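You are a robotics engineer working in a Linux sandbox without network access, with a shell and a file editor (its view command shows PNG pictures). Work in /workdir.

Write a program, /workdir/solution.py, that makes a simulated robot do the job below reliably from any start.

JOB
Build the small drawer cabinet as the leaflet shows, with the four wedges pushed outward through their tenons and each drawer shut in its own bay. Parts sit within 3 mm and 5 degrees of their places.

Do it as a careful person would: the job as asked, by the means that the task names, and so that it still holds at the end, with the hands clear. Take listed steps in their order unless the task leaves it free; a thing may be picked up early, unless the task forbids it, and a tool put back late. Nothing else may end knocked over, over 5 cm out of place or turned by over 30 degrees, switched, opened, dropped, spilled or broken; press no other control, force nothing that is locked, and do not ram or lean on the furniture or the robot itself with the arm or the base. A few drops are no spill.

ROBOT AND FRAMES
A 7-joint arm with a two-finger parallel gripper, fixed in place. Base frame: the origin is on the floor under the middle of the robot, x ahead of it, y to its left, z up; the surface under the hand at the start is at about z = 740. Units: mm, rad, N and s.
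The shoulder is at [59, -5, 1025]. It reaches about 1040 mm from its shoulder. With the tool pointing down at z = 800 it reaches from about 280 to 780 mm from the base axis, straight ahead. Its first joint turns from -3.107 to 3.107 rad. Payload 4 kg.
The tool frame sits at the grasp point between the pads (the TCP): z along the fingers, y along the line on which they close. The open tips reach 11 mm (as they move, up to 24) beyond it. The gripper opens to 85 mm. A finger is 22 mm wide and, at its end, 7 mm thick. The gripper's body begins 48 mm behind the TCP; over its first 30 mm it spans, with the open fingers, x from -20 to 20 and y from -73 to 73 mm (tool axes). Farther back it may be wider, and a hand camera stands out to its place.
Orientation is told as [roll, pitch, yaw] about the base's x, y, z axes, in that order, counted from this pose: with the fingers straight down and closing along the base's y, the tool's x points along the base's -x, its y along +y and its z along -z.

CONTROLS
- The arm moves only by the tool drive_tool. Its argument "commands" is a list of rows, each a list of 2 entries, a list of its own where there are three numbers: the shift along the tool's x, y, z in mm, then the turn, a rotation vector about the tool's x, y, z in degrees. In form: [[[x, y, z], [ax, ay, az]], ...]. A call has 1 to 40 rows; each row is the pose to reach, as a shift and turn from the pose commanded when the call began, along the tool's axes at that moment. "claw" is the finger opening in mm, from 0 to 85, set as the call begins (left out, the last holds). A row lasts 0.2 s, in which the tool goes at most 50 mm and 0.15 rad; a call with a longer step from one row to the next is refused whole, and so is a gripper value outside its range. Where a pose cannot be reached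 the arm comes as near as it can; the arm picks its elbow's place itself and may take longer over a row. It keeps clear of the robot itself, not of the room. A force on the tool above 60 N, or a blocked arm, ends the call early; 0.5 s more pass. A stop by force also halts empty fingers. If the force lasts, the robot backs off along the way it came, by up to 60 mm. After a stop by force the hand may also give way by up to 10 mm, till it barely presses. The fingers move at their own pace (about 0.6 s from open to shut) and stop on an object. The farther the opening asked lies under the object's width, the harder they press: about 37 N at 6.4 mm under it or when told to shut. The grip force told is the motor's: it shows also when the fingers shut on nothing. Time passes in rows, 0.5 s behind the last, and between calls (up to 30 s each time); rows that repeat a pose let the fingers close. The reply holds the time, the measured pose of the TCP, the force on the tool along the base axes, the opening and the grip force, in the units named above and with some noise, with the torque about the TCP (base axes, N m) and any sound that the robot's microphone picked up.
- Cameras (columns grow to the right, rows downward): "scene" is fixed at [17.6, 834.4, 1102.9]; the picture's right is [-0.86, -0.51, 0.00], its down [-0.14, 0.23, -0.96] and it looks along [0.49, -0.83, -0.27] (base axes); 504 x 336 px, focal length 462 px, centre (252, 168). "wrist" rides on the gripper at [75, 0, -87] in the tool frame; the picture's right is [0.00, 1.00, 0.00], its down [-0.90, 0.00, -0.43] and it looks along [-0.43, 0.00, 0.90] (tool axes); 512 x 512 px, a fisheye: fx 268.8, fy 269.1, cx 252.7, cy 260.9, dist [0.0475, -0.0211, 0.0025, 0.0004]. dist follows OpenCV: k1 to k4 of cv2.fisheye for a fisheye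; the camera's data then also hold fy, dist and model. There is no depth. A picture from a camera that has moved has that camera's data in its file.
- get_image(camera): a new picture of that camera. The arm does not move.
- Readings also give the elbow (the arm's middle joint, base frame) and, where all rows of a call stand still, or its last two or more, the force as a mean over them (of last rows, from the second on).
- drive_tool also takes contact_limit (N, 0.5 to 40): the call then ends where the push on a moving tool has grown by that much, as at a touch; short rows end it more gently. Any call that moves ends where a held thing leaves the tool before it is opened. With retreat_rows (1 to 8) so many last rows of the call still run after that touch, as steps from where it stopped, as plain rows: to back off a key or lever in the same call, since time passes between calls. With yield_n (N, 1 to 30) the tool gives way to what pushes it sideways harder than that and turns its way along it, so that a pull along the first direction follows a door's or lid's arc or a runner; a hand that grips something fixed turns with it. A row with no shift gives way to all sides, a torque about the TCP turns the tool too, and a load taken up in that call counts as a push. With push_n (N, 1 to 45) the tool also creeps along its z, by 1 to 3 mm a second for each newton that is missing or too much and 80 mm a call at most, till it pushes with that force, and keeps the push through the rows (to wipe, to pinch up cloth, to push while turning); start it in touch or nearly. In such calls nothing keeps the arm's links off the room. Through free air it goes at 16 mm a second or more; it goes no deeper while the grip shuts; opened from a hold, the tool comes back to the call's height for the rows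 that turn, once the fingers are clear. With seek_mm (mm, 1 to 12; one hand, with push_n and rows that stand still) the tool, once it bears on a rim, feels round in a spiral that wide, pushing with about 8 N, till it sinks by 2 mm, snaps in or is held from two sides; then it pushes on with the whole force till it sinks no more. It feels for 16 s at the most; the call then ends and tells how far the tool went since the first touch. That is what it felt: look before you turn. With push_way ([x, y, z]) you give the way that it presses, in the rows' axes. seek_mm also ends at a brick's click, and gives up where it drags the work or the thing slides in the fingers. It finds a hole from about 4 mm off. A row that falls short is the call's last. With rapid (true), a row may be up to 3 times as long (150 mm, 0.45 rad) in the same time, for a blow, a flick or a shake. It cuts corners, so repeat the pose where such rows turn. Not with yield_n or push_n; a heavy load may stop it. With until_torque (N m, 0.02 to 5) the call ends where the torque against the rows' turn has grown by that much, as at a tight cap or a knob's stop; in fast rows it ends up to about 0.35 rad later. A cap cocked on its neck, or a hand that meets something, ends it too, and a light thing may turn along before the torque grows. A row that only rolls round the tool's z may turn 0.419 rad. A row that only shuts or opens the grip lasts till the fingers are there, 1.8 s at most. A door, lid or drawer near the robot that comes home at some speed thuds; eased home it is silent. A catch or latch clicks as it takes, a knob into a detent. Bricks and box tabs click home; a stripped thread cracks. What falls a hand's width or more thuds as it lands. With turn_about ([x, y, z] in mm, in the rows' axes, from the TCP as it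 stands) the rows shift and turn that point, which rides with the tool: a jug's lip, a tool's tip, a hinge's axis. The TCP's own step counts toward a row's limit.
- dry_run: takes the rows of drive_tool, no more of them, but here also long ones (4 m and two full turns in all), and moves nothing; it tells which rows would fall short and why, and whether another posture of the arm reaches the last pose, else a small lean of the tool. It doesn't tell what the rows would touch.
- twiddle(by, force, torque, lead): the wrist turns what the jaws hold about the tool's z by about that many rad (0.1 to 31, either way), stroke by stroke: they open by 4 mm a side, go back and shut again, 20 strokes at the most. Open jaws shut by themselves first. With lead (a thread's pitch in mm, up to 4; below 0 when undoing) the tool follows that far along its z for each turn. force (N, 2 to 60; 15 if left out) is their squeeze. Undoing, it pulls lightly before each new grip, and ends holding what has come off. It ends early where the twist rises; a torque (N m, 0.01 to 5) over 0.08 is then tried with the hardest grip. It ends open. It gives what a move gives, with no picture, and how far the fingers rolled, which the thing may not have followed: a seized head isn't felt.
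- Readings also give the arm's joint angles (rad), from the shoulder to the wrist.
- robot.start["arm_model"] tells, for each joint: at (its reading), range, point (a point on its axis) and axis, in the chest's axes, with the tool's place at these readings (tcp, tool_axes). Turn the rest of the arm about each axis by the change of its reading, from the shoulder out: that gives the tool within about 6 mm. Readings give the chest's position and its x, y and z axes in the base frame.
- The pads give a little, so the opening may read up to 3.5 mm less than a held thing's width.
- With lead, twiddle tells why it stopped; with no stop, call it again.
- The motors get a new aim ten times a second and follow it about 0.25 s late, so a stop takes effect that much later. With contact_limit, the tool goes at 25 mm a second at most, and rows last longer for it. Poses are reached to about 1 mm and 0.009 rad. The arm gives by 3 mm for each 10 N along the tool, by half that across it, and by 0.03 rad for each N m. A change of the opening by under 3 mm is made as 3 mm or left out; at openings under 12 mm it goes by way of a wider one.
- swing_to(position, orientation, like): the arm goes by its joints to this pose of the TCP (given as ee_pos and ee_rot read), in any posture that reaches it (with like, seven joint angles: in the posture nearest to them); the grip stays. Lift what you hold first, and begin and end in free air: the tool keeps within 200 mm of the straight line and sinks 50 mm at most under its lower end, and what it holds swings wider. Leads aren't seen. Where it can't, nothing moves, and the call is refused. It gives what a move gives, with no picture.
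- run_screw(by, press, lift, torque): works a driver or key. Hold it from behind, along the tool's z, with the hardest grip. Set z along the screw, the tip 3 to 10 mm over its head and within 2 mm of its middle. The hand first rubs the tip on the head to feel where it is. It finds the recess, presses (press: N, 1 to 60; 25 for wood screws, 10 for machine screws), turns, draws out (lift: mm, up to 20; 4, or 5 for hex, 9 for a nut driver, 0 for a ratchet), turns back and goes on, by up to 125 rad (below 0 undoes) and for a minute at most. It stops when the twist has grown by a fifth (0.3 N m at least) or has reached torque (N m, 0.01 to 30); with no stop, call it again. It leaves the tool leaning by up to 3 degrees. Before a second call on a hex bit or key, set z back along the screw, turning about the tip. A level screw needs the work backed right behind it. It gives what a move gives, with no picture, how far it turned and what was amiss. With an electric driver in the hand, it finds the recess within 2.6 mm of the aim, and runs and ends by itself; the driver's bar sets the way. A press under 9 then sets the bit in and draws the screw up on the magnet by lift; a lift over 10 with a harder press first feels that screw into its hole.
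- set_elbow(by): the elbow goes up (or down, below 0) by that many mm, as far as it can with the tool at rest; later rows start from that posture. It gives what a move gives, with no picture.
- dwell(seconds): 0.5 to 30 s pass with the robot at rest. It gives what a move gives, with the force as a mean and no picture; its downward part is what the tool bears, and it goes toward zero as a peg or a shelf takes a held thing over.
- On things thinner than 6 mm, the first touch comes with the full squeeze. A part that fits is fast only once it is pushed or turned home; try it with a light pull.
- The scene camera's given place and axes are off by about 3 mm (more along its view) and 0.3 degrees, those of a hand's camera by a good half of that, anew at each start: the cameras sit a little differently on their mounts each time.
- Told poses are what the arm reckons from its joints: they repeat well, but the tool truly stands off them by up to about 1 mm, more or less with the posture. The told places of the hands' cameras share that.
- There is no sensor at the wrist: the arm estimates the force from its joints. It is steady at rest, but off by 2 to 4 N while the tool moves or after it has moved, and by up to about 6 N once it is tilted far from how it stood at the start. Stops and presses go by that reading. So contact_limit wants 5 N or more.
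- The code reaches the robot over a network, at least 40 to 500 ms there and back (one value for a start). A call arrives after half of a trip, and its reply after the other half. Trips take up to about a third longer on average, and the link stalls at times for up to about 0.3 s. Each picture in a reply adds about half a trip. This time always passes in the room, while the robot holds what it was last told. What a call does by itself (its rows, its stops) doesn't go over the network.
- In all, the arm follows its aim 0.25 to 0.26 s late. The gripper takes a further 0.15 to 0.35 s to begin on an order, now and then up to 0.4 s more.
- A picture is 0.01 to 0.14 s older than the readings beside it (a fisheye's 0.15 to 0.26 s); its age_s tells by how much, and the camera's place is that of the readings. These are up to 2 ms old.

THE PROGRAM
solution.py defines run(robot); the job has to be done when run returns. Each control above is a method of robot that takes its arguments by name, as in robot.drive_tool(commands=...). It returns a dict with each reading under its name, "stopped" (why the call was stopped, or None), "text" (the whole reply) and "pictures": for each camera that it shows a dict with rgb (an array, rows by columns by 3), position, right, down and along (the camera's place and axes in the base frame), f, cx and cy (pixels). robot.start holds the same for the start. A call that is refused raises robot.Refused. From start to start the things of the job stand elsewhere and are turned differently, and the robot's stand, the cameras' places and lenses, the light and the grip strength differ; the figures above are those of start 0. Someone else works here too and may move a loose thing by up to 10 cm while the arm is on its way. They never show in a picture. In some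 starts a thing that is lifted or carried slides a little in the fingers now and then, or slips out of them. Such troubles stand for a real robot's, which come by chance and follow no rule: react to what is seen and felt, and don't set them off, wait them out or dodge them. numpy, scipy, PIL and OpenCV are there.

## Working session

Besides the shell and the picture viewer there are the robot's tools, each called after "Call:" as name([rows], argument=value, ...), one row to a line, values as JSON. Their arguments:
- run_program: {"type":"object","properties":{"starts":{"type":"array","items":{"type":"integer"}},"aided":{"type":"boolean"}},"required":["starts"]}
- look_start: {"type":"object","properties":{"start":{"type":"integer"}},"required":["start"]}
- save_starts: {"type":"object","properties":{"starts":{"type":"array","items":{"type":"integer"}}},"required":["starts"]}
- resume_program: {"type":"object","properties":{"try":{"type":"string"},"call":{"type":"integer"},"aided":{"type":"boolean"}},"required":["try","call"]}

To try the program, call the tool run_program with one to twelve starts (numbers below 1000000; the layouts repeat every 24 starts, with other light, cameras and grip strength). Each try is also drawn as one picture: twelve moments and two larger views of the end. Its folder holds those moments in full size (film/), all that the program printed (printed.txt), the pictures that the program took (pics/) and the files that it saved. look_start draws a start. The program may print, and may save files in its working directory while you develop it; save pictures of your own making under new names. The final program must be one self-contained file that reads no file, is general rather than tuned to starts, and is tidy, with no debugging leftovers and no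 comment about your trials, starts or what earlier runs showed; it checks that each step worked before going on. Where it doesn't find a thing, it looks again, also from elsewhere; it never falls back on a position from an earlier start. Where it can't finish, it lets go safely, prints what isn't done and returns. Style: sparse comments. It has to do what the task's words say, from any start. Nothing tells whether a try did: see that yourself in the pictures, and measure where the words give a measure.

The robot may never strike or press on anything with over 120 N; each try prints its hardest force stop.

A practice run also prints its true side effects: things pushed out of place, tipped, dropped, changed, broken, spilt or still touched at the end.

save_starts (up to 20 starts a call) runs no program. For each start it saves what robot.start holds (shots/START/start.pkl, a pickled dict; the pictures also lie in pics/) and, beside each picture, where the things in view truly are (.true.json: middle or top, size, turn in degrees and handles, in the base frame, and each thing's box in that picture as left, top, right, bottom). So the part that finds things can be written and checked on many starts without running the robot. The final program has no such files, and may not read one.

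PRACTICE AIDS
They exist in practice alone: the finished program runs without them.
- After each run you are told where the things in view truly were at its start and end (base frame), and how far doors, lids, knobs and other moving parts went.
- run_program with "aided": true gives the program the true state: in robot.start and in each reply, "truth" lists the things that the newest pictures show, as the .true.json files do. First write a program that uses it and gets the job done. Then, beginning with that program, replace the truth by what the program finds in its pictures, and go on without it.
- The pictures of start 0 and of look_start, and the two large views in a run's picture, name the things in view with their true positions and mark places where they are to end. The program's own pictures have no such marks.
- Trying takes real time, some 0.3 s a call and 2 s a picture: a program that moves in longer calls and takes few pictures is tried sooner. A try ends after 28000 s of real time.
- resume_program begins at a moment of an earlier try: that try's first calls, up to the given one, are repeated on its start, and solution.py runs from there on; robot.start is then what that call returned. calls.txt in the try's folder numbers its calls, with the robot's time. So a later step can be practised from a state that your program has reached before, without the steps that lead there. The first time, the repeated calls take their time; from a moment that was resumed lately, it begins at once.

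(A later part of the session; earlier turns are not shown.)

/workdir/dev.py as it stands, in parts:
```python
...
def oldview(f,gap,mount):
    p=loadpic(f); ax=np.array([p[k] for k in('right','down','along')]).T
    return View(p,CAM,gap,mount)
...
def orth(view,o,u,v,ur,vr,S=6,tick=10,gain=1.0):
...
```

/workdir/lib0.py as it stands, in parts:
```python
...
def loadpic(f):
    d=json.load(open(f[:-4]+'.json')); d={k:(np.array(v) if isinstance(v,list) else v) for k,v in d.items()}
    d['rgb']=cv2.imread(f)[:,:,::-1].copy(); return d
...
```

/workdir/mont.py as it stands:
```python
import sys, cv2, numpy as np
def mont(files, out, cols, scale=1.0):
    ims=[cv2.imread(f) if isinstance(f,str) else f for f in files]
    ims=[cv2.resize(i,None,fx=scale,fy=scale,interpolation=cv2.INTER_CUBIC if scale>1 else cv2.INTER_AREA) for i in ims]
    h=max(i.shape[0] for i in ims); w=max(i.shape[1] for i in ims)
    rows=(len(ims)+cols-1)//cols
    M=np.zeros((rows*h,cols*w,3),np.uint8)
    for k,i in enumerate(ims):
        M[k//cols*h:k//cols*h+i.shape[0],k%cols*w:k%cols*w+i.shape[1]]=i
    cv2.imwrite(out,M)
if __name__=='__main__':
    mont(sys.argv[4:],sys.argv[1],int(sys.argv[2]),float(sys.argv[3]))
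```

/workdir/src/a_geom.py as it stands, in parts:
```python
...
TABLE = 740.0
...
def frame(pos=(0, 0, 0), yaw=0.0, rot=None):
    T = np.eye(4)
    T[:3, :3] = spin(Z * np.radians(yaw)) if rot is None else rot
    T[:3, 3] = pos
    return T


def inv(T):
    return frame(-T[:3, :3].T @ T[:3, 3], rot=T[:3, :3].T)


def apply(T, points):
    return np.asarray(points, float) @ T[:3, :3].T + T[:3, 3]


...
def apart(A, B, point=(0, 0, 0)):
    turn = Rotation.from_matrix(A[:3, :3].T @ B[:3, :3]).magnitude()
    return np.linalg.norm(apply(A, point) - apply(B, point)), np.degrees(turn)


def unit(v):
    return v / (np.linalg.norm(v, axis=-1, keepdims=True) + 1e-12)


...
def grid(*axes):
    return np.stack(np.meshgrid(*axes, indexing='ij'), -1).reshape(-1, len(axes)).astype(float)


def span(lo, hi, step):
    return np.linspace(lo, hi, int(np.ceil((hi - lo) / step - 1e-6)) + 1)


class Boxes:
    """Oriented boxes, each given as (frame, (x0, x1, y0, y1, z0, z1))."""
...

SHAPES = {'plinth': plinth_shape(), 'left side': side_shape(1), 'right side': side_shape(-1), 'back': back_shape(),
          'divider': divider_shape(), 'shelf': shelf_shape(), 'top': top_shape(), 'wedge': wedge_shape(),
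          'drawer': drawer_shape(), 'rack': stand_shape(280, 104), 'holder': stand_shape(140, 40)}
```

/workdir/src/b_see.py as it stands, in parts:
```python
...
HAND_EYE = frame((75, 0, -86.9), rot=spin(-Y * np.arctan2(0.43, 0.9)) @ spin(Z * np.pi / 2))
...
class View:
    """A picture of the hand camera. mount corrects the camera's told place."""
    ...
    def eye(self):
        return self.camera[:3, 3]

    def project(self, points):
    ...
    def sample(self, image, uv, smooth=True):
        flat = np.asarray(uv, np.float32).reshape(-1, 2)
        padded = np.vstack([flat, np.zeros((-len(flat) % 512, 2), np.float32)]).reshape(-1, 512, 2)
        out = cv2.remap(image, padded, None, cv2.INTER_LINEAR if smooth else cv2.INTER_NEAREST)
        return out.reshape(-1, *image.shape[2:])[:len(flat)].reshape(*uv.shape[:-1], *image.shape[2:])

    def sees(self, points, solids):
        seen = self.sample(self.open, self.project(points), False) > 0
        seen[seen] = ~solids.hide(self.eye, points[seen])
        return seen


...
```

Call:
run_program(starts=[24,25,26,27,28,29,30,31,32,33,34,35], aided=true)

```text
start 24: the program ran to its end; ended at 34 s after 22 calls; force stops 0; side effects: none; picture: runs/012_start24/film.png
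truly, at the start (base frame, mm): cabinet plinth middle [522.0, -30.0, 752.0], turned -90.0 degrees; left cabinet side middle [574.0, 382.0, 850.0], turned -90.0 degrees; right cabinet side middle [574.0, 332.0, 850.0], turned -90.0 degrees; white back panel middle [647.0, -30.0, 822.0], turned -90.0 degrees; brown divider middle [574.0, 280.0, 775.0], turned -90.0 degrees; brown divider middle [574.0, 236.0, 775.0], turned -90.0 degrees; brown divider middle [574.0, 192.0, 775.0], turned -90.0 degrees; brown divider middle [574.0, 148.0, 775.0], turned -90.0 degrees; lipped shelf middle [433.0, -275.0, 751.0], turned 92.0 degrees; lipped shelf middle [548.0, -369.0, 751.0], turned 88.0 degrees; crested top board middle [662.0, -288.0, 769.0], turned -91.0 degrees; dark wedge middle [410.0, 36.0, 748.0], turned 96.0 degrees; dark wedge middle [395.0, -30.0, 748.0], turned 23.0 degrees; dark wedge middle [600.0, -9.0, 748.0], turned -88.0 degrees; blue drawer middle [474.0, 407.0, 760.0], turned 176.0 degrees; red drawer middle [415.0, 269.0, 760.0], turned 77.0 degrees
truly, at the end (base frame, mm): cabinet plinth middle [522.0, -30.0, 752.0], turned -90.0 degrees; left cabinet side middle [574.0, 382.0, 850.0], turned -90.0 degrees; right cabinet side middle [574.0, 332.0, 850.0], turned -90.0 degrees; white back panel middle [647.0, -30.0, 822.0], turned -90.0 degrees; brown divider middle [574.0, 280.0, 775.0], turned -90.0 degrees; brown divider middle [574.0, 236.0, 775.0], turned -90.0 degrees; brown divider middle [574.0, 192.0, 775.0], turned -90.0 degrees; brown divider middle [574.0, 148.0, 775.0], turned -90.0 degrees; lipped shelf middle [433.0, -275.0, 751.0], turned 92.0 degrees; lipped shelf middle [548.0, -369.0, 751.0], turned 88.0 degrees; crested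 top board middle [662.0, -288.0, 769.0], turned -91.0 degrees; dark wedge middle [410.0, 36.0, 748.0], turned 96.0 degrees; dark wedge middle [725.0, 121.0, 748.0], turned -51.0 degrees; dark wedge middle [395.0, -30.0, 748.0], turned 23.0 degrees; dark wedge middle [600.0, -9.0, 748.0], turned -88.0 degrees; blue drawer middle [474.0, 407.0, 760.0], turned 176.0 degrees

start 25: the program ran to its end; ended at 34 s after 22 calls; force stops 0; side effects: none; picture: runs/012_start25/film.png
truly, at the start (base frame, mm): cabinet plinth middle [546.0, 126.0, 752.0], turned -44.0 degrees; left cabinet side middle [277.0, 464.0, 850.0], turned -45.0 degrees; right cabinet side middle [312.0, 429.0, 850.0], turned -45.0 degrees; white back panel middle [620.0, 224.0, 822.0], turned -45.0 degrees; brown divider middle [349.0, 392.0, 775.0], turned -45.0 degrees; brown divider middle [380.0, 361.0, 775.0], turned -45.0 degrees; brown divider middle [411.0, 330.0, 775.0], turned -45.0 degrees; brown divider middle [443.0, 298.0, 775.0], turned -45.0 degrees; lipped shelf middle [685.0, -150.0, 751.0], turned -40.0 degrees; lipped shelf middle [736.0, -54.0, 751.0], turned -45.0 degrees; crested top board middle [833.0, 27.0, 769.0], turned -45.0 degrees; dark wedge middle [388.0, 212.0, 748.0], turned 125.0 degrees; dark wedge middle [443.0, 83.0, 748.0], turned -60.0 degrees; dark wedge middle [479.0, 14.0, 748.0], turned 48.0 degrees; dark wedge middle [560.0, -66.0, 748.0], turned -145.0 degrees; blue drawer middle [176.0, 436.0, 760.0], turned -134.0 degrees
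truly, at the end (base frame, mm): cabinet plinth middle [546.0, 126.0, 752.0], turned -44.0 degrees; left cabinet side middle [277.0, 464.0, 850.0], turned -45.0 degrees; right cabinet side middle [312.0, 429.0, 850.0], turned -45.0 degrees; white back panel middle [620.0, 224.0, 822.0], turned -45.0 degrees; brown divider middle [349.0, 392.0, 775.0], turned -45.0 degrees; brown divider middle [380.0, 361.0, 775.0], turned -45.0 degrees; brown divider middle [411.0, 330.0, 775.0], turned -45.0 degrees; brown divider middle [443.0, 298.0, 775.0], turned -45.0 degrees; lipped shelf middle [685.0, -150.0, 751.0], turned -40.0 degrees; lipped shelf middle [736.0, -54.0, 751.0], turned -45.0 degrees; crested top board middle [833.0, 27.0, 769.0], turned -45.0 degrees; dark wedge middle [388.0, 212.0, 748.0], turned 125.0 degrees; dark wedge middle [443.0, 83.0, 748.0], turned -60.0 degrees; dark wedge middle [479.0, 14.0, 748.0], turned 48.0 degrees; dark wedge middle [560.0, -66.0, 748.0], turned -145.0 degrees; blue drawer middle [176.0, 436.0, 760.0], turned -134.0 degrees

start 26: the program ran to its end; ended at 32 s after 22 calls; force stops 0; side effects: none; picture: runs/012_start26/film.png
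truly, at the start (base frame, mm): cabinet plinth middle [532.0, 277.0, 752.0], turned -45.0 degrees; left cabinet side middle [277.0, 605.0, 850.0], turned -45.0 degrees; right cabinet side middle [313.0, 570.0, 850.0], turned -45.0 degrees; white back panel middle [620.0, 366.0, 822.0], turned -45.0 degrees; brown divider middle [349.0, 533.0, 775.0], turned -45.0 degrees; brown divider middle [380.0, 502.0, 775.0], turned -45.0 degrees; brown divider middle [412.0, 471.0, 775.0], turned -45.0 degrees; brown divider middle [443.0, 440.0, 775.0], turned -45.0 degrees; lipped shelf middle [711.0, -64.0, 751.0], turned 127.0 degrees; lipped shelf middle [723.0, 97.0, 751.0], turned -45.0 degrees; crested top board middle [859.0, 125.0, 769.0], turned -45.0 degrees; dark wedge middle [575.0, 348.0, 748.0], turned 139.0 degrees; dark wedge middle [428.0, 225.0, 748.0], turned -27.0 degrees; dark wedge middle [507.0, 120.0, 748.0], turned -35.0 degrees; blue drawer middle [166.0, 554.0, 760.0], turned -148.0 degrees; red drawer middle [321.0, 351.0, 760.0], turned 135.0 degrees
truly, at the end (base frame, mm): cabinet plinth middle [532.0, 277.0, 752.0], turned -45.0 degrees; left cabinet side middle [277.0, 605.0, 850.0], turned -45.0 degrees; right cabinet side middle [313.0, 570.0, 850.0], turned -45.0 degrees; white back panel middle [620.0, 366.0, 822.0], turned -45.0 degrees; brown divider middle [349.0, 533.0, 775.0], turned -45.0 degrees; brown divider middle [380.0, 502.0, 775.0], turned -45.0 degrees; brown divider middle [412.0, 471.0, 775.0], turned -45.0 degrees; brown divider middle [443.0, 440.0, 775.0], turned -45.0 degrees; lipped shelf middle [711.0, -64.0, 751.0], turned 127.0 degrees; lipped shelf middle [723.0, 97.0, 751.0], turned -45.0 degrees; crested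 top board middle [859.0, 125.0, 769.0], turned -45.0 degrees; dark wedge middle [575.0, 348.0, 748.0], turned 139.0 degrees; dark wedge middle [428.0, 225.0, 748.0], turned -27.0 degrees; blue drawer middle [166.0, 554.0, 760.0], turned -148.0 degrees; red drawer middle [321.0, 351.0, 760.0], turned 135.0 degrees; yellow drawer middle [476.0, 642.0, 760.0], turned 109.0 degrees

start 27: the program ran to its end; ended at 32 s after 22 calls; force stops 0; side effects: none; picture: runs/012_start27/film.png
truly, at the start (base frame, mm): cabinet plinth middle [583.0, 216.0, 752.0], turned -46.0 degrees; left cabinet side middle [313.0, 499.0, 850.0], turned -45.0 degrees; right cabinet side middle [348.0, 464.0, 850.0], turned -45.0 degrees; white back panel middle [655.0, 260.0, 822.0], turned -45.0 degrees; brown divider middle [385.0, 427.0, 775.0], turned -45.0 degrees; brown divider middle [416.0, 396.0, 775.0], turned -45.0 degrees; brown divider middle [447.0, 365.0, 775.0], turned -45.0 degrees; brown divider middle [478.0, 334.0, 775.0], turned -45.0 degrees; lipped shelf middle [758.0, -166.0, 751.0], turned 146.0 degrees; lipped shelf middle [794.0, -5.0, 751.0], turned -43.0 degrees; crested top board middle [917.0, 78.0, 769.0], turned -38.0 degrees; dark wedge middle [542.0, 83.0, 748.0], turned 149.0 degrees; dark wedge middle [473.0, 72.0, 748.0], turned -84.0 degrees; dark wedge middle [636.0, -69.0, 748.0], turned 147.0 degrees; blue drawer middle [204.0, 362.0, 760.0], turned 154.0 degrees; red drawer middle [301.0, 320.0, 760.0], turned -35.0 degrees
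truly, at the end (base frame, mm): cabinet plinth middle [583.0, 216.0, 752.0], turned -46.0 degrees; left cabinet side middle [313.0, 499.0, 850.0], turned -45.0 degrees; right cabinet side middle [348.0, 464.0, 850.0], turned -45.0 degrees; white back panel middle [655.0, 260.0, 822.0], turned -45.0 degrees; brown divider middle [385.0, 427.0, 775.0], turned -45.0 degrees; brown divider middle [416.0, 396.0, 775.0], turned -45.0 degrees; brown divider middle [447.0, 365.0, 775.0], turned -45.0 degrees; brown divider middle [478.0, 334.0, 775.0], turned -45.0 degrees; lipped shelf middle [758.0, -166.0, 751.0], turned 146.0 degrees; lipped shelf middle [794.0, -5.0, 751.0], turned -43.0 degrees; crested top board middle [917.0, 78.0, 769.0], turned -38.0 degrees; dark wedge middle [542.0, 83.0, 748.0], turned 149.0 degrees; dark wedge middle [473.0, 72.0, 748.0], turned -84.0 degrees; dark wedge middle [773.0, 278.0, 748.0], turned -38.0 degrees; dark wedge middle [636.0, -69.0, 748.0], turned 147.0 degrees; blue drawer middle [204.0, 362.0, 760.0], turned 154.0 degrees

start 28: the program ran to its end; ended at 35 s after 22 calls; force stops 0; side effects: none; picture: runs/012_start28/film.png
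truly, at the start (base frame, mm): cabinet plinth middle [614.0, 230.0, 752.0], turned 128.0 degrees; left cabinet side middle [383.0, 570.0, 850.0], turned -45.0 degrees; right cabinet side middle [419.0, 535.0, 850.0], turned -45.0 degrees; white back panel middle [726.0, 330.0, 822.0], turned -45.0 degrees; brown divider middle [455.0, 498.0, 775.0], turned -45.0 degrees; brown divider middle [486.0, 467.0, 775.0], turned -45.0 degrees; brown divider middle [518.0, 436.0, 775.0], turned -45.0 degrees; brown divider middle [549.0, 405.0, 775.0], turned -45.0 degrees; lipped shelf middle [756.0, -25.0, 751.0], turned -54.0 degrees; lipped shelf middle [849.0, 59.0, 751.0], turned -44.0 degrees; crested top board middle [939.0, 133.0, 769.0], turned -45.0 degrees; dark wedge middle [533.0, 161.0, 748.0], turned -62.0 degrees; dark wedge middle [735.0, 242.0, 748.0], turned 136.0 degrees; dark wedge middle [602.0, 81.0, 748.0], turned 160.0 degrees; blue drawer middle [282.0, 460.0, 760.0], turned -116.0 degrees; red drawer middle [360.0, 387.0, 760.0], turned 136.0 degrees
truly, at the end (base frame, mm): cabinet plinth middle [614.0, 230.0, 752.0], turned 128.0 degrees; left cabinet side middle [383.0, 570.0, 850.0], turned -45.0 degrees; right cabinet side middle [419.0, 535.0, 850.0], turned -45.0 degrees; white back panel middle [726.0, 330.0, 822.0], turned -45.0 degrees; brown divider middle [455.0, 498.0, 775.0], turned -45.0 degrees; brown divider middle [486.0, 467.0, 775.0], turned -45.0 degrees; brown divider middle [518.0, 436.0, 775.0], turned -45.0 degrees; brown divider middle [549.0, 405.0, 775.0], turned -45.0 degrees; lipped shelf middle [756.0, -25.0, 751.0], turned -54.0 degrees; lipped shelf middle [849.0, 59.0, 751.0], turned -44.0 degrees; crested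 top board middle [939.0, 133.0, 769.0], turned -45.0 degrees; dark wedge middle [533.0, 161.0, 748.0], turned -62.0 degrees; dark wedge middle [735.0, 242.0, 748.0], turned 136.0 degrees; dark wedge middle [856.0, 372.0, 748.0], turned -142.0 degrees; blue drawer middle [282.0, 460.0, 760.0], turned -116.0 degrees; red drawer middle [360.0, 387.0, 760.0], turned 136.0 degrees

start 29: the program ran to its end; ended at 30 s after 22 calls; force stops 0; side effects: none; picture: runs/012_start29/film.png
truly, at the start (base frame, mm): cabinet plinth middle [583.0, 243.0, 752.0], turned -61.0 degrees; left cabinet side middle [312.0, 570.0, 850.0], turned -45.0 degrees; right cabinet side middle [348.0, 535.0, 850.0], turned -45.0 degrees; white back panel middle [655.0, 330.0, 822.0], turned -45.0 degrees; brown divider middle [385.0, 498.0, 775.0], turned -45.0 degrees; brown divider middle [416.0, 467.0, 775.0], turned -45.0 degrees; brown divider middle [447.0, 436.0, 775.0], turned -45.0 degrees; brown divider middle [478.0, 405.0, 775.0], turned -45.0 degrees; lipped shelf middle [703.0, -20.0, 751.0], turned -45.0 degrees; lipped shelf middle [769.0, 53.0, 751.0], turned -45.0 degrees; crested top board middle [899.0, 91.0, 769.0], turned -42.0 degrees; dark wedge middle [524.0, 44.0, 748.0], turned -38.0 degrees; dark wedge middle [502.0, 123.0, 748.0], turned -68.0 degrees; dark wedge middle [430.0, 218.0, 748.0], turned -113.0 degrees; blue drawer middle [190.0, 566.0, 760.0], turned 49.0 degrees; red drawer middle [256.0, 440.0, 760.0], turned -101.0 degrees
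truly, at the end (base frame, mm): cabinet plinth middle [583.0, 243.0, 752.0], turned -61.0 degrees; left cabinet side middle [312.0, 570.0, 850.0], turned -45.0 degrees; right cabinet side middle [348.0, 535.0, 850.0], turned -45.0 degrees; white back panel middle [655.0, 330.0, 822.0], turned -45.0 degrees; brown divider middle [385.0, 498.0, 775.0], turned -45.0 degrees; brown divider middle [416.0, 467.0, 775.0], turned -45.0 degrees; brown divider middle [447.0, 436.0, 775.0], turned -45.0 degrees; brown divider middle [478.0, 405.0, 775.0], turned -45.0 degrees; lipped shelf middle [703.0, -20.0, 751.0], turned -45.0 degrees; lipped shelf middle [769.0, 53.0, 751.0], turned -45.0 degrees; crested top board middle [899.0, 91.0, 769.0], turned -42.0 degrees; dark wedge middle [730.0, 338.0, 748.0], turned 102.0 degrees; dark wedge middle [524.0, 44.0, 748.0], turned -38.0 degrees; dark wedge middle [502.0, 123.0, 748.0], turned -68.0 degrees; dark wedge middle [430.0, 218.0, 748.0], turned -113.0 degrees; blue drawer middle [190.0, 566.0, 760.0], turned 49.0 degrees

start 30: the program ran to its end; ended at 37 s after 22 calls; force stops 0; side effects: none; picture: runs/012_start30/film.png
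truly, at the start (base frame, mm): cabinet plinth middle [551.0, 256.0, 752.0], turned -38.0 degrees; left cabinet side middle [277.0, 605.0, 850.0], turned -45.0 degrees; right cabinet side middle [312.0, 570.0, 850.0], turned -45.0 degrees; white back panel middle [620.0, 366.0, 822.0], turned -45.0 degrees; brown divider middle [349.0, 533.0, 775.0], turned -45.0 degrees; brown divider middle [380.0, 502.0, 775.0], turned -45.0 degrees; brown divider middle [411.0, 471.0, 775.0], turned -45.0 degrees; brown divider middle [443.0, 440.0, 775.0], turned -45.0 degrees; lipped shelf middle [651.0, -1.0, 751.0], turned -47.0 degrees; lipped shelf middle [784.0, 36.0, 751.0], turned -33.0 degrees; crested top board middle [890.0, 128.0, 769.0], turned 135.0 degrees; dark wedge middle [569.0, 516.0, 748.0], turned 108.0 degrees; dark wedge middle [514.0, 121.0, 748.0], turned -58.0 degrees; dark wedge middle [435.0, 210.0, 748.0], turned 128.0 degrees; blue drawer middle [155.0, 532.0, 760.0], turned -87.0 degrees; red drawer middle [286.0, 425.0, 760.0], turned -40.0 degrees
truly, at the end (base frame, mm): cabinet plinth middle [551.0, 256.0, 752.0], turned -38.0 degrees; left cabinet side middle [277.0, 605.0, 850.0], turned -45.0 degrees; right cabinet side middle [312.0, 570.0, 850.0], turned -45.0 degrees; white back panel middle [620.0, 366.0, 822.0], turned -45.0 degrees; brown divider middle [349.0, 533.0, 775.0], turned -45.0 degrees; brown divider middle [380.0, 502.0, 775.0], turned -45.0 degrees; brown divider middle [411.0, 471.0, 775.0], turned -45.0 degrees; brown divider middle [443.0, 440.0, 775.0], turned -45.0 degrees; lipped shelf middle [651.0, -1.0, 751.0], turned -47.0 degrees; lipped shelf middle [784.0, 36.0, 751.0], turned -33.0 degrees; crested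 top board middle [890.0, 128.0, 769.0], turned 135.0 degrees; dark wedge middle [569.0, 516.0, 748.0], turned 108.0 degrees; dark wedge middle [514.0, 121.0, 748.0], turned -58.0 degrees; dark wedge middle [435.0, 210.0, 748.0], turned 128.0 degrees; dark wedge middle [670.0, 412.0, 748.0], turned -167.0 degrees; blue drawer middle [155.0, 532.0, 760.0], turned -87.0 degrees

start 31: the program ran to its end; ended at 35 s after 22 calls; force stops 0; side effects: none; picture: runs/012_start31/film.png
truly, at the start (base frame, mm): cabinet plinth middle [301.0, 314.0, 752.0], turned 141.0 degrees; left cabinet side middle [65.0, 676.0, 850.0], turned -45.0 degrees; right cabinet side middle [100.0, 641.0, 850.0], turned -45.0 degrees; white back panel middle [408.0, 436.0, 822.0], turned -45.0 degrees; brown divider middle [137.0, 604.0, 775.0], turned -45.0 degrees; brown divider middle [168.0, 573.0, 775.0], turned -45.0 degrees; brown divider middle [199.0, 542.0, 775.0], turned -45.0 degrees; brown divider middle [230.0, 511.0, 775.0], turned -45.0 degrees; lipped shelf middle [460.0, 72.0, 751.0], turned -46.0 degrees; lipped shelf middle [536.0, 162.0, 751.0], turned -49.0 degrees; crested top board middle [651.0, 246.0, 769.0], turned -53.0 degrees; dark wedge middle [141.0, 409.0, 748.0], turned -104.0 degrees; dark wedge middle [47.0, 404.0, 748.0], turned 132.0 degrees; dark wedge middle [200.0, 278.0, 748.0], turned -28.0 degrees; dark wedge middle [451.0, 293.0, 748.0], turned -34.0 degrees; blue drawer middle [-99.0, 601.0, 760.0], turned -110.0 degrees
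truly, at the end (base frame, mm): cabinet plinth middle [301.0, 314.0, 752.0], turned 141.0 degrees; left cabinet side middle [65.0, 676.0, 850.0], turned -45.0 degrees; right cabinet side middle [100.0, 641.0, 850.0], turned -45.0 degrees; white back panel middle [408.0, 436.0, 822.0], turned -45.0 degrees; brown divider middle [137.0, 604.0, 775.0], turned -45.0 degrees; brown divider middle [168.0, 573.0, 775.0], turned -45.0 degrees; brown divider middle [199.0, 542.0, 775.0], turned -45.0 degrees; brown divider middle [230.0, 511.0, 775.0], turned -45.0 degrees; lipped shelf middle [460.0, 72.0, 751.0], turned -46.0 degrees; lipped shelf middle [536.0, 162.0, 751.0], turned -49.0 degrees; crested top board middle [651.0, 246.0, 769.0], turned -53.0 degrees; dark wedge middle [141.0, 409.0, 748.0], turned -104.0 degrees; dark wedge middle [47.0, 404.0, 748.0], turned 132.0 degrees; dark wedge middle [200.0, 278.0, 748.0], turned -28.0 degrees; blue drawer middle [-99.0, 601.0, 760.0], turned -110.0 degrees; red drawer middle [369.0, 672.0, 760.0], turned 117.0 degrees

start 32: the program ran to its end; ended at 38 s after 22 calls; force stops 0; side effects: none; picture: runs/012_start32/film.png
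truly, at the start (base frame, mm): cabinet plinth middle [568.0, 248.0, 752.0], turned -47.0 degrees; left cabinet side middle [312.0, 570.0, 850.0], turned -45.0 degrees; right cabinet side middle [348.0, 535.0, 850.0], turned -45.0 degrees; white back panel middle [655.0, 330.0, 822.0], turned -45.0 degrees; brown divider middle [385.0, 498.0, 775.0], turned -45.0 degrees; brown divider middle [416.0, 467.0, 775.0], turned -45.0 degrees; brown divider middle [447.0, 436.0, 775.0], turned -45.0 degrees; brown divider middle [478.0, 405.0, 775.0], turned -45.0 degrees; lipped shelf middle [693.0, -12.0, 751.0], turned -49.0 degrees; lipped shelf middle [775.0, 62.0, 751.0], turned -41.0 degrees; crested top board middle [886.0, 170.0, 769.0], turned -62.0 degrees; dark wedge middle [423.0, 253.0, 748.0], turned -149.0 degrees; dark wedge middle [541.0, 139.0, 748.0], turned 99.0 degrees; dark wedge middle [498.0, 93.0, 748.0], turned -53.0 degrees; blue drawer middle [169.0, 549.0, 760.0], turned -114.0 degrees; red drawer middle [250.0, 427.0, 760.0], turned 151.0 degrees
truly, at the end (base frame, mm): cabinet plinth middle [568.0, 248.0, 752.0], turned -47.0 degrees; left cabinet side middle [312.0, 570.0, 850.0], turned -45.0 degrees; right cabinet side middle [348.0, 535.0, 850.0], turned -45.0 degrees; white back panel middle [655.0, 330.0, 822.0], turned -45.0 degrees; brown divider middle [385.0, 498.0, 775.0], turned -45.0 degrees; brown divider middle [416.0, 467.0, 775.0], turned -45.0 degrees; brown divider middle [447.0, 436.0, 775.0], turned -45.0 degrees; brown divider middle [478.0, 405.0, 775.0], turned -45.0 degrees; lipped shelf middle [693.0, -12.0, 751.0], turned -49.0 degrees; lipped shelf middle [775.0, 62.0, 751.0], turned -41.0 degrees; crested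 top board middle [886.0, 170.0, 769.0], turned -62.0 degrees; dark wedge middle [423.0, 253.0, 748.0], turned -149.0 degrees; dark wedge middle [541.0, 139.0, 748.0], turned 99.0 degrees; dark wedge middle [498.0, 93.0, 748.0], turned -53.0 degrees; blue drawer middle [169.0, 549.0, 760.0], turned -114.0 degrees; red drawer middle [250.0, 427.0, 760.0], turned 151.0 degrees

start 33: the program ran to its end; ended at 35 s after 22 calls; force stops 0; side effects: none; picture: runs/012_start33/film.png
truly, at the start (base frame, mm): cabinet plinth middle [506.0, 314.0, 752.0], turned -44.0 degrees; left cabinet side middle [242.0, 641.0, 850.0], turned -45.0 degrees; right cabinet side middle [277.0, 605.0, 850.0], turned -45.0 degrees; white back panel middle [585.0, 401.0, 822.0], turned -45.0 degrees; brown divider middle [314.0, 569.0, 775.0], turned -45.0 degrees; brown divider middle [345.0, 537.0, 775.0], turned -45.0 degrees; brown divider middle [376.0, 506.0, 775.0], turned -45.0 degrees; brown divider middle [407.0, 475.0, 775.0], turned -45.0 degrees; lipped shelf middle [626.0, 35.0, 751.0], turned -34.0 degrees; lipped shelf middle [714.0, 130.0, 751.0], turned -40.0 degrees; crested top board middle [776.0, 244.0, 769.0], turned -46.0 degrees; dark wedge middle [171.0, 523.0, 748.0], turned -133.0 degrees; dark wedge middle [480.0, 189.0, 748.0], turned 85.0 degrees; dark wedge middle [203.0, 430.0, 748.0], turned 81.0 degrees; dark wedge middle [420.0, 269.0, 748.0], turned 100.0 degrees; blue drawer middle [405.0, 692.0, 760.0], turned 4.0 degrees
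truly, at the end (base frame, mm): cabinet plinth middle [506.0, 314.0, 752.0], turned -44.0 degrees; left cabinet side middle [242.0, 641.0, 850.0], turned -45.0 degrees; right cabinet side middle [277.0, 605.0, 850.0], turned -45.0 degrees; white back panel middle [585.0, 401.0, 822.0], turned -45.0 degrees; brown divider middle [314.0, 569.0, 775.0], turned -45.0 degrees; brown divider middle [345.0, 537.0, 775.0], turned -45.0 degrees; brown divider middle [376.0, 506.0, 775.0], turned -45.0 degrees; brown divider middle [407.0, 475.0, 775.0], turned -45.0 degrees; lipped shelf middle [626.0, 35.0, 751.0], turned -34.0 degrees; lipped shelf middle [714.0, 130.0, 751.0], turned -40.0 degrees; crested top board middle [776.0, 244.0, 769.0], turned -46.0 degrees; dark wedge middle [171.0, 523.0, 748.0], turned -133.0 degrees; dark wedge middle [480.0, 189.0, 748.0], turned 85.0 degrees; dark wedge middle [203.0, 430.0, 748.0], turned 81.0 degrees; dark wedge middle [420.0, 269.0, 748.0], turned 100.0 degrees; blue drawer middle [405.0, 692.0, 760.0], turned 4.0 degrees

start 34: the program ran to its end; ended at 39 s after 22 calls; force stops 0; side effects: none; picture: runs/012_start34/film.png
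truly, at the start (base frame, mm): cabinet plinth middle [601.0, 216.0, 752.0], turned -42.0 degrees; left cabinet side middle [348.0, 535.0, 850.0], turned -45.0 degrees; right cabinet side middle [383.0, 499.0, 850.0], turned -45.0 degrees; white back panel middle [691.0, 295.0, 822.0], turned -45.0 degrees; brown divider middle [420.0, 463.0, 775.0], turned -45.0 degrees; brown divider middle [451.0, 431.0, 775.0], turned -45.0 degrees; brown divider middle [482.0, 400.0, 775.0], turned -45.0 degrees; brown divider middle [513.0, 369.0, 775.0], turned -45.0 degrees; lipped shelf middle [730.0, -60.0, 751.0], turned -45.0 degrees; lipped shelf middle [802.0, 3.0, 751.0], turned -46.0 degrees; crested top board middle [945.0, 45.0, 769.0], turned -48.0 degrees; dark wedge middle [540.0, 130.0, 748.0], turned 165.0 degrees; dark wedge middle [549.0, 45.0, 748.0], turned -36.0 degrees; dark wedge middle [773.0, 144.0, 748.0], turned -41.0 degrees; dark wedge middle [441.0, 164.0, 748.0], turned 56.0 degrees; blue drawer middle [221.0, 450.0, 760.0], turned -34.0 degrees
truly, at the end (base frame, mm): cabinet plinth middle [601.0, 216.0, 752.0], turned -42.0 degrees; left cabinet side middle [348.0, 535.0, 850.0], turned -45.0 degrees; right cabinet side middle [383.0, 499.0, 850.0], turned -45.0 degrees; white back panel middle [691.0, 295.0, 822.0], turned -45.0 degrees; brown divider middle [420.0, 463.0, 775.0], turned -45.0 degrees; brown divider middle [451.0, 431.0, 775.0], turned -45.0 degrees; brown divider middle [482.0, 400.0, 775.0], turned -45.0 degrees; brown divider middle [513.0, 369.0, 775.0], turned -45.0 degrees; lipped shelf middle [730.0, -60.0, 751.0], turned -45.0 degrees; lipped shelf middle [802.0, 3.0, 751.0], turned -46.0 degrees; crested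 top board middle [945.0, 45.0, 769.0], turned -48.0 degrees; dark wedge middle [540.0, 130.0, 748.0], turned 165.0 degrees; dark wedge middle [549.0, 45.0, 748.0], turned -36.0 degrees; dark wedge middle [441.0, 164.0, 748.0], turned 56.0 degrees; blue drawer middle [221.0, 450.0, 760.0], turned -34.0 degrees; red drawer middle [322.0, 345.0, 760.0], turned -48.0 degrees

start 35: the program ran to its end; ended at 34 s after 22 calls; force stops 0; side effects: none; picture: runs/012_start35/film.png
truly, at the start (base frame, mm): cabinet plinth middle [571.0, 267.0, 752.0], turned -46.0 degrees; left cabinet side middle [313.0, 570.0, 850.0], turned -45.0 degrees; right cabinet side middle [348.0, 535.0, 850.0], turned -45.0 degrees; white back panel middle [655.0, 330.0, 822.0], turned -45.0 degrees; brown divider middle [385.0, 498.0, 775.0], turned -45.0 degrees; brown divider middle [416.0, 467.0, 775.0], turned -45.0 degrees; brown divider middle [447.0, 436.0, 775.0], turned -45.0 degrees; brown divider middle [478.0, 404.0, 775.0], turned -45.0 degrees; lipped shelf middle [701.0, -40.0, 751.0], turned -37.0 degrees; lipped shelf middle [782.0, 59.0, 751.0], turned -46.0 degrees; crested top board middle [935.0, 105.0, 769.0], turned 137.0 degrees; dark wedge middle [329.0, 403.0, 748.0], turned -156.0 degrees; dark wedge middle [611.0, 85.0, 748.0], turned -175.0 degrees; dark wedge middle [498.0, 186.0, 748.0], turned 47.0 degrees; blue drawer middle [185.0, 509.0, 760.0], turned -38.0 degrees; red drawer middle [565.0, 524.0, 760.0], turned -24.0 degrees
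truly, at the end (base frame, mm): cabinet plinth middle [571.0, 267.0, 752.0], turned -46.0 degrees; left cabinet side middle [313.0, 570.0, 850.0], turned -45.0 degrees; right cabinet side middle [348.0, 535.0, 850.0], turned -45.0 degrees; white back panel middle [655.0, 330.0, 822.0], turned -45.0 degrees; brown divider middle [385.0, 498.0, 775.0], turned -45.0 degrees; brown divider middle [416.0, 467.0, 775.0], turned -45.0 degrees; brown divider middle [447.0, 436.0, 775.0], turned -45.0 degrees; brown divider middle [478.0, 404.0, 775.0], turned -45.0 degrees; lipped shelf middle [701.0, -40.0, 751.0], turned -37.0 degrees; lipped shelf middle [782.0, 59.0, 751.0], turned -46.0 degrees; crested top board middle [935.0, 105.0, 769.0], turned 137.0 degrees; dark wedge middle [329.0, 403.0, 748.0], turned -156.0 degrees; dark wedge middle [611.0, 85.0, 748.0], turned -175.0 degrees; dark wedge middle [753.0, 310.0, 748.0], turned -150.0 degrees; dark wedge middle [498.0, 186.0, 748.0], turned 47.0 degrees; blue drawer middle [185.0, 509.0, 760.0], turned -38.0 degrees
```

```bash
cd /workdir && ls runs/012_start24/pics | head -30 | tr '\n' ' ' && cat > tmp/lf.py <<'E'
from dev import *
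ims=[]
for n in range(24,36):
    f=sorted(glob.glob(f'runs/012_start{n}/pics/*_wrist.png'))[-1]
    L=pickle.load(open(f'runs/012_start{n}/log.pkl','rb'))
    t=[t for t in L[0][2]['truth'] if t['name']=='left cabinet side'][0]
    F=frame(t['centre'][:2]+[TABLE],t['yaw'])@frame((117,0,0))
    v=oldview(f,0,np.eye(4))
    o=apply(F,(345,316,263)); u=F[:3,0]; w=unit(apply(F,(345,165,0))-o)
    ims.append(orth(v,o,u,w,(170,430),(180,300),S=2,tick=1000))
cv2.imwrite('tmp/a.png',np.vstack([np.hstack(ims[i:i+3]) for i in range(0,12,3)]))
E
./r tmp/lf.py
```

```text
000_scene.json 000_scene.png 000_wrist.json 000_wrist.png 005_wrist.json 005_wrist.png 007_wrist.json 007_wrist.png 010_wrist.json 010_wrist.png 012_wrist.json 012_wrist.png 014_wrist.json 014_wrist.png 017_wrist.json 017_wrist.png 019_wrist.json 019_wrist.png 021_wrist.json 021_wrist.png 024_wrist.json 024_wrist.png 026_wrist.json 026_wrist.png 
```

View /workdir/tmp/a.png

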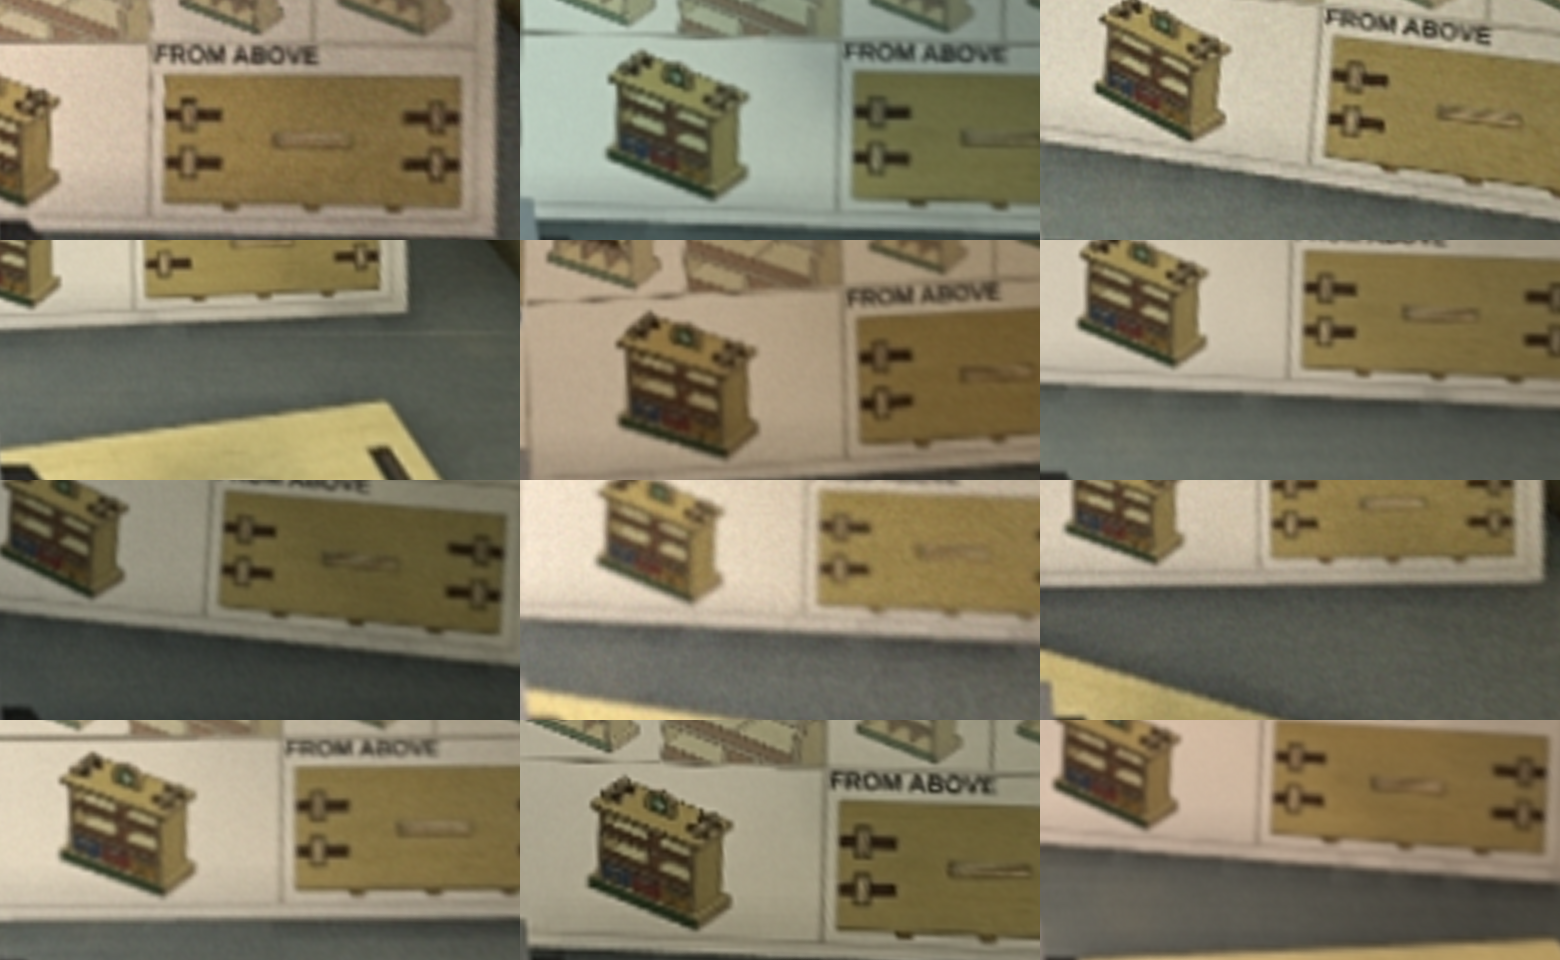

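```bash
cd /workdir && cat > tmp/cr.py <<'E'
from dev import *
ims=[]
for n in range(24,36):
    fs=sorted(glob.glob(f'runs/012_start{n}/pics/*_wrist.png'))
    L=pickle.load(open(f'runs/012_start{n}/log.pkl','rb'))
    t=[t for t in L[0][2]['truth'] if t['name']=='crested top board'][0]
    T=frame(t['centre'][:2]+[TABLE],t['yaw'])
    v=oldview(fs[6],0,np.eye(4))
    s=np.sign(apply(inv(T),v.eye)[1])
    im=orth(v,apply(T,(0,6*s,60)),-s*T[:3,0],-Z,(-50,50),(-10,60),S=3,tick=1000)
    cv2.putText(im,f'{n} yaw {t["yaw"]}',(3,14),0,.5,(255,255,255),1); ims.append(im)
cv2.imwrite('tmp/a.png',np.vstack([np.hstack(ims[i:i+4]) for i in range(0,12,4)]))
E
./r tmp/cr.py; python3 mont.py tmp/b.png 4 0.75 $(ls runs/012_start30/pics/*_wrist.png | tail -n +2 | head -8)
```

```text
(no output)
```

View /workdir/tmp/a.png

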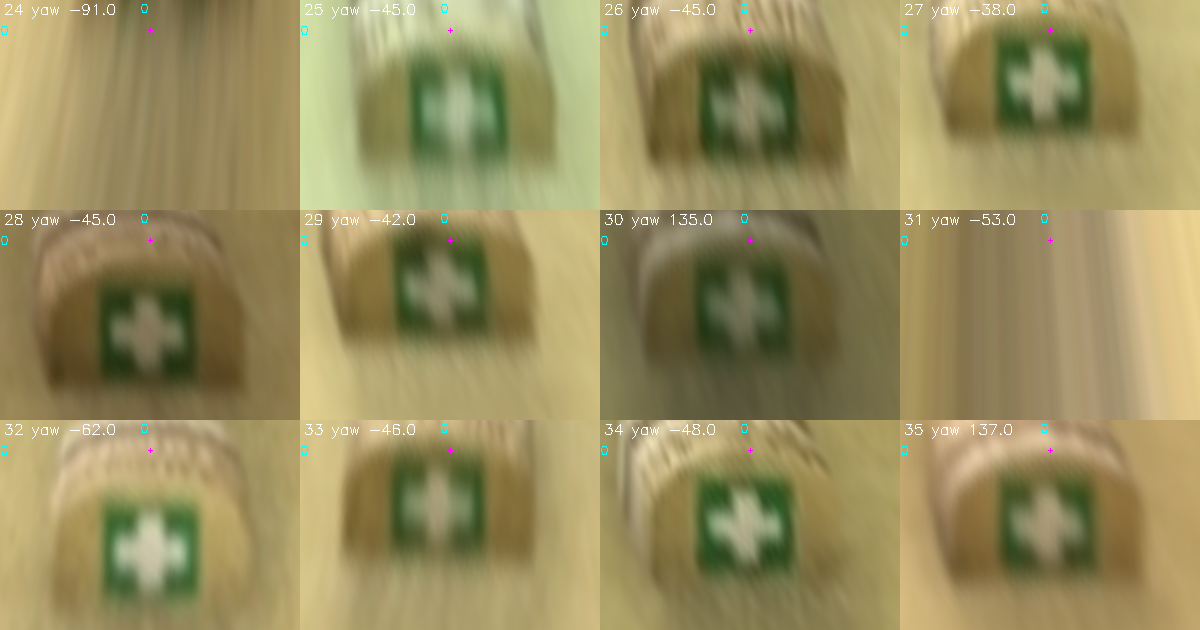

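View /workdir/tmp/b.png

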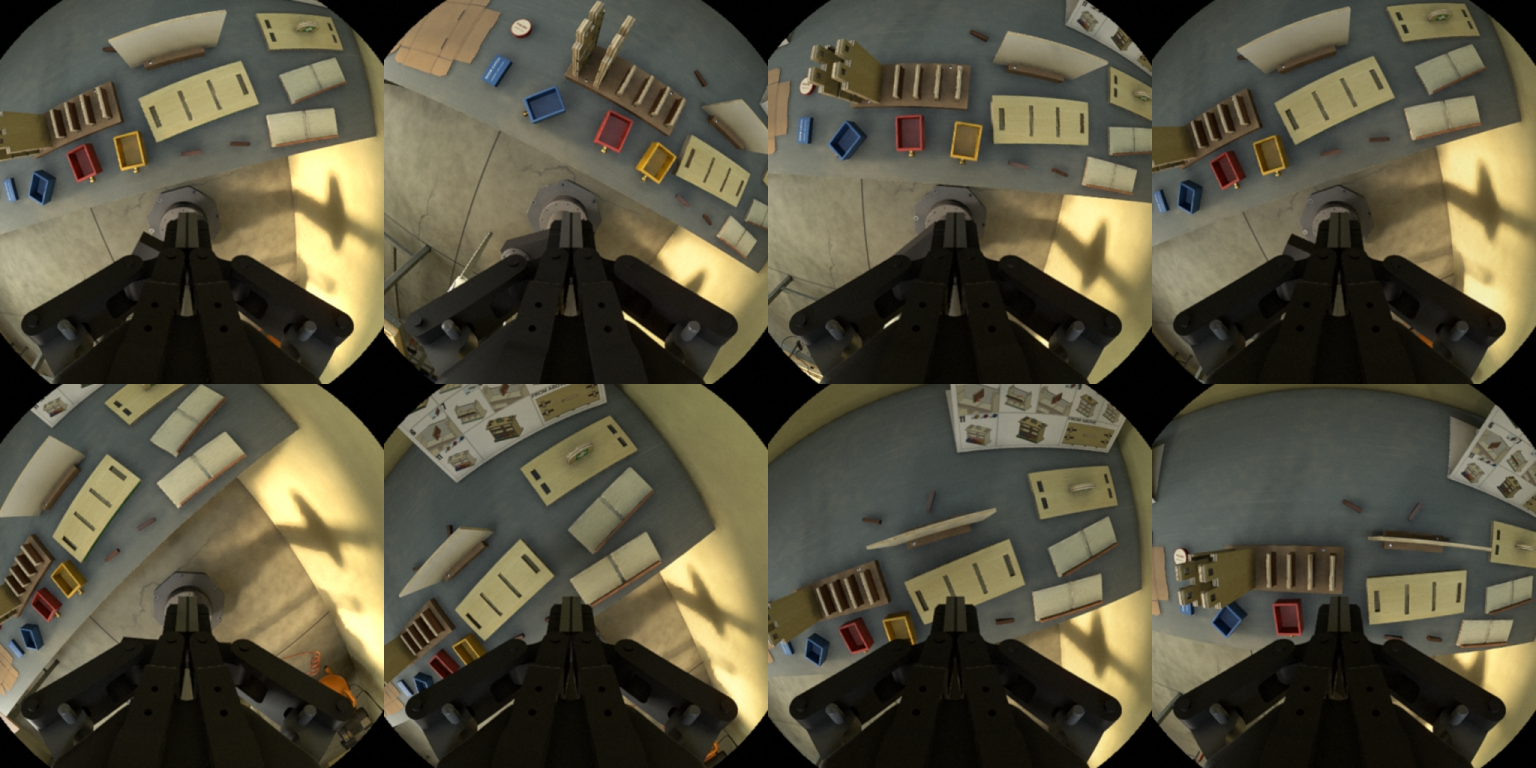

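```bash
cd /workdir && cat >> dev.py <<'E'
KIND={'cabinet plinth':('plinth',0),'left cabinet side':('left side',24),'right cabinet side':('right side',24),'white back panel':('back',6),'brown divider':('divider',10),'lipped shelf':('shelf',0),'crested top board':('top',0),'dark wedge':('wedge',0),'blue drawer':('blue',0),'red drawer':('red',0),'yellow drawer':('yellow',0)}
def truth_pose(t):
    kind,z=KIND[t['name']]; T=frame(t['centre'][:2]+[TABLE+z],t['yaw']-(90 if kind=='wedge' else 0))
    if kind in('blue','red','yellow'): T=T@frame((0,8,0))
    return kind,T
def truths(lists):
    out=[]
    for l in lists:
        for t in l:
            if t['name'] not in KIND: continue
            k,T=truth_pose(t)
            if not any(k==k2 and apart(T,T2)[0]<8 for k2,T2 in out): out.append((k,T))
    return out
def survey(run):
    L=pickle.load(open(f'runs/{run}/log.pkl','rb')); fs=sorted(glob.glob(f'runs/{run}/pics/*_wrist.png'))[1:]
    mount=np.eye(4); return [View(loadpic(f),HAND_EYE,0,mount) for f in fs], truths([d['truth'] for _,_,d in L if 'truth' in d]), L
def shape_of(k): return SHAPES['drawer' if k in('blue','red','yellow') else k]
E
cat > tmp/cs.py <<'E'
from dev import *
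spots={'plinth':[(70,0,24),(-70,0,24),(0,0,24)],'top':[(70,0,12),(-70,0,12)],'shelf':[(50,10,9),(-50,10,9)],'wedge':[(0,0,12.5),(0,-8,13.5)],'blue':[(0,0,4),(27,0,40),(0,-36,40)],'red':[(0,0,4),(27,0,40),(0,-36,40)],'yellow':[(0,0,4),(27,0,40),(0,-36,40)],'rack':[(50,0,24),(95,0,24),(7,0,24),(50,-45,24)]}
for n in range(24,36):
    views,tr,L=survey(f'012_start{n}')
    F=[T for k,T in tr if k=='left side'][0]@frame((117,0,-24)); tr.append(('rack',F))
    tabs=[]; S={k:[] for k in spots}
    sol=Boxes([(T,b) for k,T in tr for b in shape_of(k).boxes])
    for v in views[:9]:
        lg=np.log(cv2.GaussianBlur(v.rgb,(0,0),0.8)+4); f=np.stack([lg[...,1],lg[...,0]-lg[...,1],lg[...,1]-lg[...,2]],-1)
        P=np.c_[grid(span(-900,900,15),span(-900,900,15)),np.full(121*121,TABLE)]; r=np.hypot(P[:,0],P[:,1]); P=P[(r>450)&(r<900)&(np.linalg.norm(P-v.eye,axis=1)<650)]
        uv=v.project(P); ok=v.sample(v.open,uv,False)>0; t=np.median(v.sample(f,uv)[ok],0); tabs.append(t)
    t=np.median(tabs,0)
    for v in views[:9]:
        lg=np.log(cv2.GaussianBlur(v.rgb,(0,0),0.8)+4); f=np.stack([lg[...,1],lg[...,0]-lg[...,1],lg[...,1]-lg[...,2]],-1)
        for k,T in tr:
            if k in spots:
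                P=apply(T,spots[k])+Z*0.5; ok=v.sees(P,sol)&(np.linalg.norm(P-v.eye,axis=1)<560); S[k]+=list(v.sample(f,v.project(P))[ok]-t)
    print(n,len(tr),t,np.ptp(tabs,axis=0))
    print('   ',' '.join(f'{k[:3]}{np.median(S[k],0)}'.replace('  ',' ') for k in S if S[k]))
E
./r tmp/cs.py
```

```text
24 18 [4.73 0.03 0.11] [0.2  0.09 0.15]
    pli[0.64 0.07 0.26] top[0.46 0.07 0.26] she[0.51 0.02 0.1 ] wed[-0.24 0.14 0.02] blu[-0.1 -0.19 -0.38] red[-0.38 0.56 -0.04] rac[-0.07 0.18 0.18]
25 17 [ 4.89 -0.16  0.05] [0.25 0.1  0.17]
    pli[0.59 0.08 0.24] top[0.47 0.1 0.26] she[0.52 0.05 0.12] wed[-0.3  0.22 0.04] blu[ 0.05 -0.14 -0.3 ] rac[-0.1  0.2  0.18]
26 19 [ 4.86 -0.03  0.11] [0.27 0.09 0.17]
    pli[0.59 0.08 0.25] top[0.42 0.09 0.26] she[0.5 0.04 0.11] wed[-0.44 0.24 0.07] blu[-0.08 -0.23 -0.36] red[-0.22 0.57 0.01] yel[0.24 0.22 0.67] rac[-0.11 0.2  0.2 ]
27 18 [ 4.85 -0.03  0.1 ] [0.16 0.09 0.19]
    pli[0.57 0.09 0.26] top[0.42 0.11 0.28] she[0.57 0.04 0.13] wed[-0.25 0.17 0.03] blu[-0.3 -0.21 -0.38] red[-0.31 0.52 -0. ] rac[-0.16 0.21 0.19]
28 18 [4.55 0.08 0.22] [0.33 0.1  0.22]
    pli[0.58 0.06 0.19] top[0.38 0.06 0.21] she[0.57 0.  0.04] wed[-0.33 0.16 -0.06] blu[-0.04 -0.25 -0.46] red[-0.31 0.58 -0.09] rac[-0.19 0.18 0.1 ]
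29 18 [ 4.91 -0.02  0.11] [0.4  0.1  0.19]
    pli[0.57 0.08 0.23] top[0.45 0.1 0.25] she[0.53 0.04 0.1 ] wed[-0.46 0.24 0.06] blu[-0.03 -0.21 -0.35] red[-0.37 0.64 0.01] rac[-0.08 0.2  0.19]
30 18 [ 4.5  -0.    0.12] [0.27 0.11 0.22]
    pli[0.54 0.07 0.26] top[0.39 0.05 0.27] she[0.55 0.04 0.13] wed[-0.39 0.23 0.07] blu[-0.06 -0.24 -0.38] red[-0.38 0.63 -0.01] rac[-0.26 0.16 0.17]
31 18 [4.96 0.01 0.1 ] [0.17 0.06 0.11]
    pli[0.5 0.03 0.19] top[0.39 0.08 0.25] she[0.44 0.04 0.1 ] wed[-0.33 0.22 0.04] blu[-0.04 -0.17 -0.34] red[-0.36 0.62 0.01] rac[-0.12 0.2  0.18]
32 18 [4.79 0.   0.12] [0.17 0.09 0.18]
    pli[0.55 0.1 0.23] top[0.38 0.09 0.27] she[0.53 0.04 0.09] wed[-0.38 0.22 0.01] blu[ 0.01 -0.16 -0.32] red[-0.16 0.51 -0.04] rac[-0.35 0.19 0.15]
33 17 [4.89 0.   0.12] [0.3  0.08 0.18]
    pli[0.54 0.06 0.23] top[0.42 0.08 0.25] she[0.46 0.03 0.1 ] wed[-0.27 0.13 0.01] blu[-0.32 -0.21 -0.37] rac[-0.04 0.2  0.19]
34 18 [ 4.6  -0.02  0.16] [0.22 0.09 0.18]
    pli[0.6 0.09 0.26] top[0.53 0.09 0.29] she[0.64 0.03 0.09] wed[-0.39 0.23 0.05] blu[-0.15 -0.21 -0.42] red[-0.37 0.59 -0.05] rac[-0.28 0.2  0.17]
35 18 [4.87 0.06 0.13] [0.28 0.08 0.16]
    pli[0.57 0.06 0.25] top[0.41 0.08 0.24] she[0.53 0.03 0.1 ] wed[-0.24 0.2  0.02] blu[-0.1 -0.24 -0.36] red[-0.39 0.68 0. ] rac[-0.1  0.2  0.18]
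```

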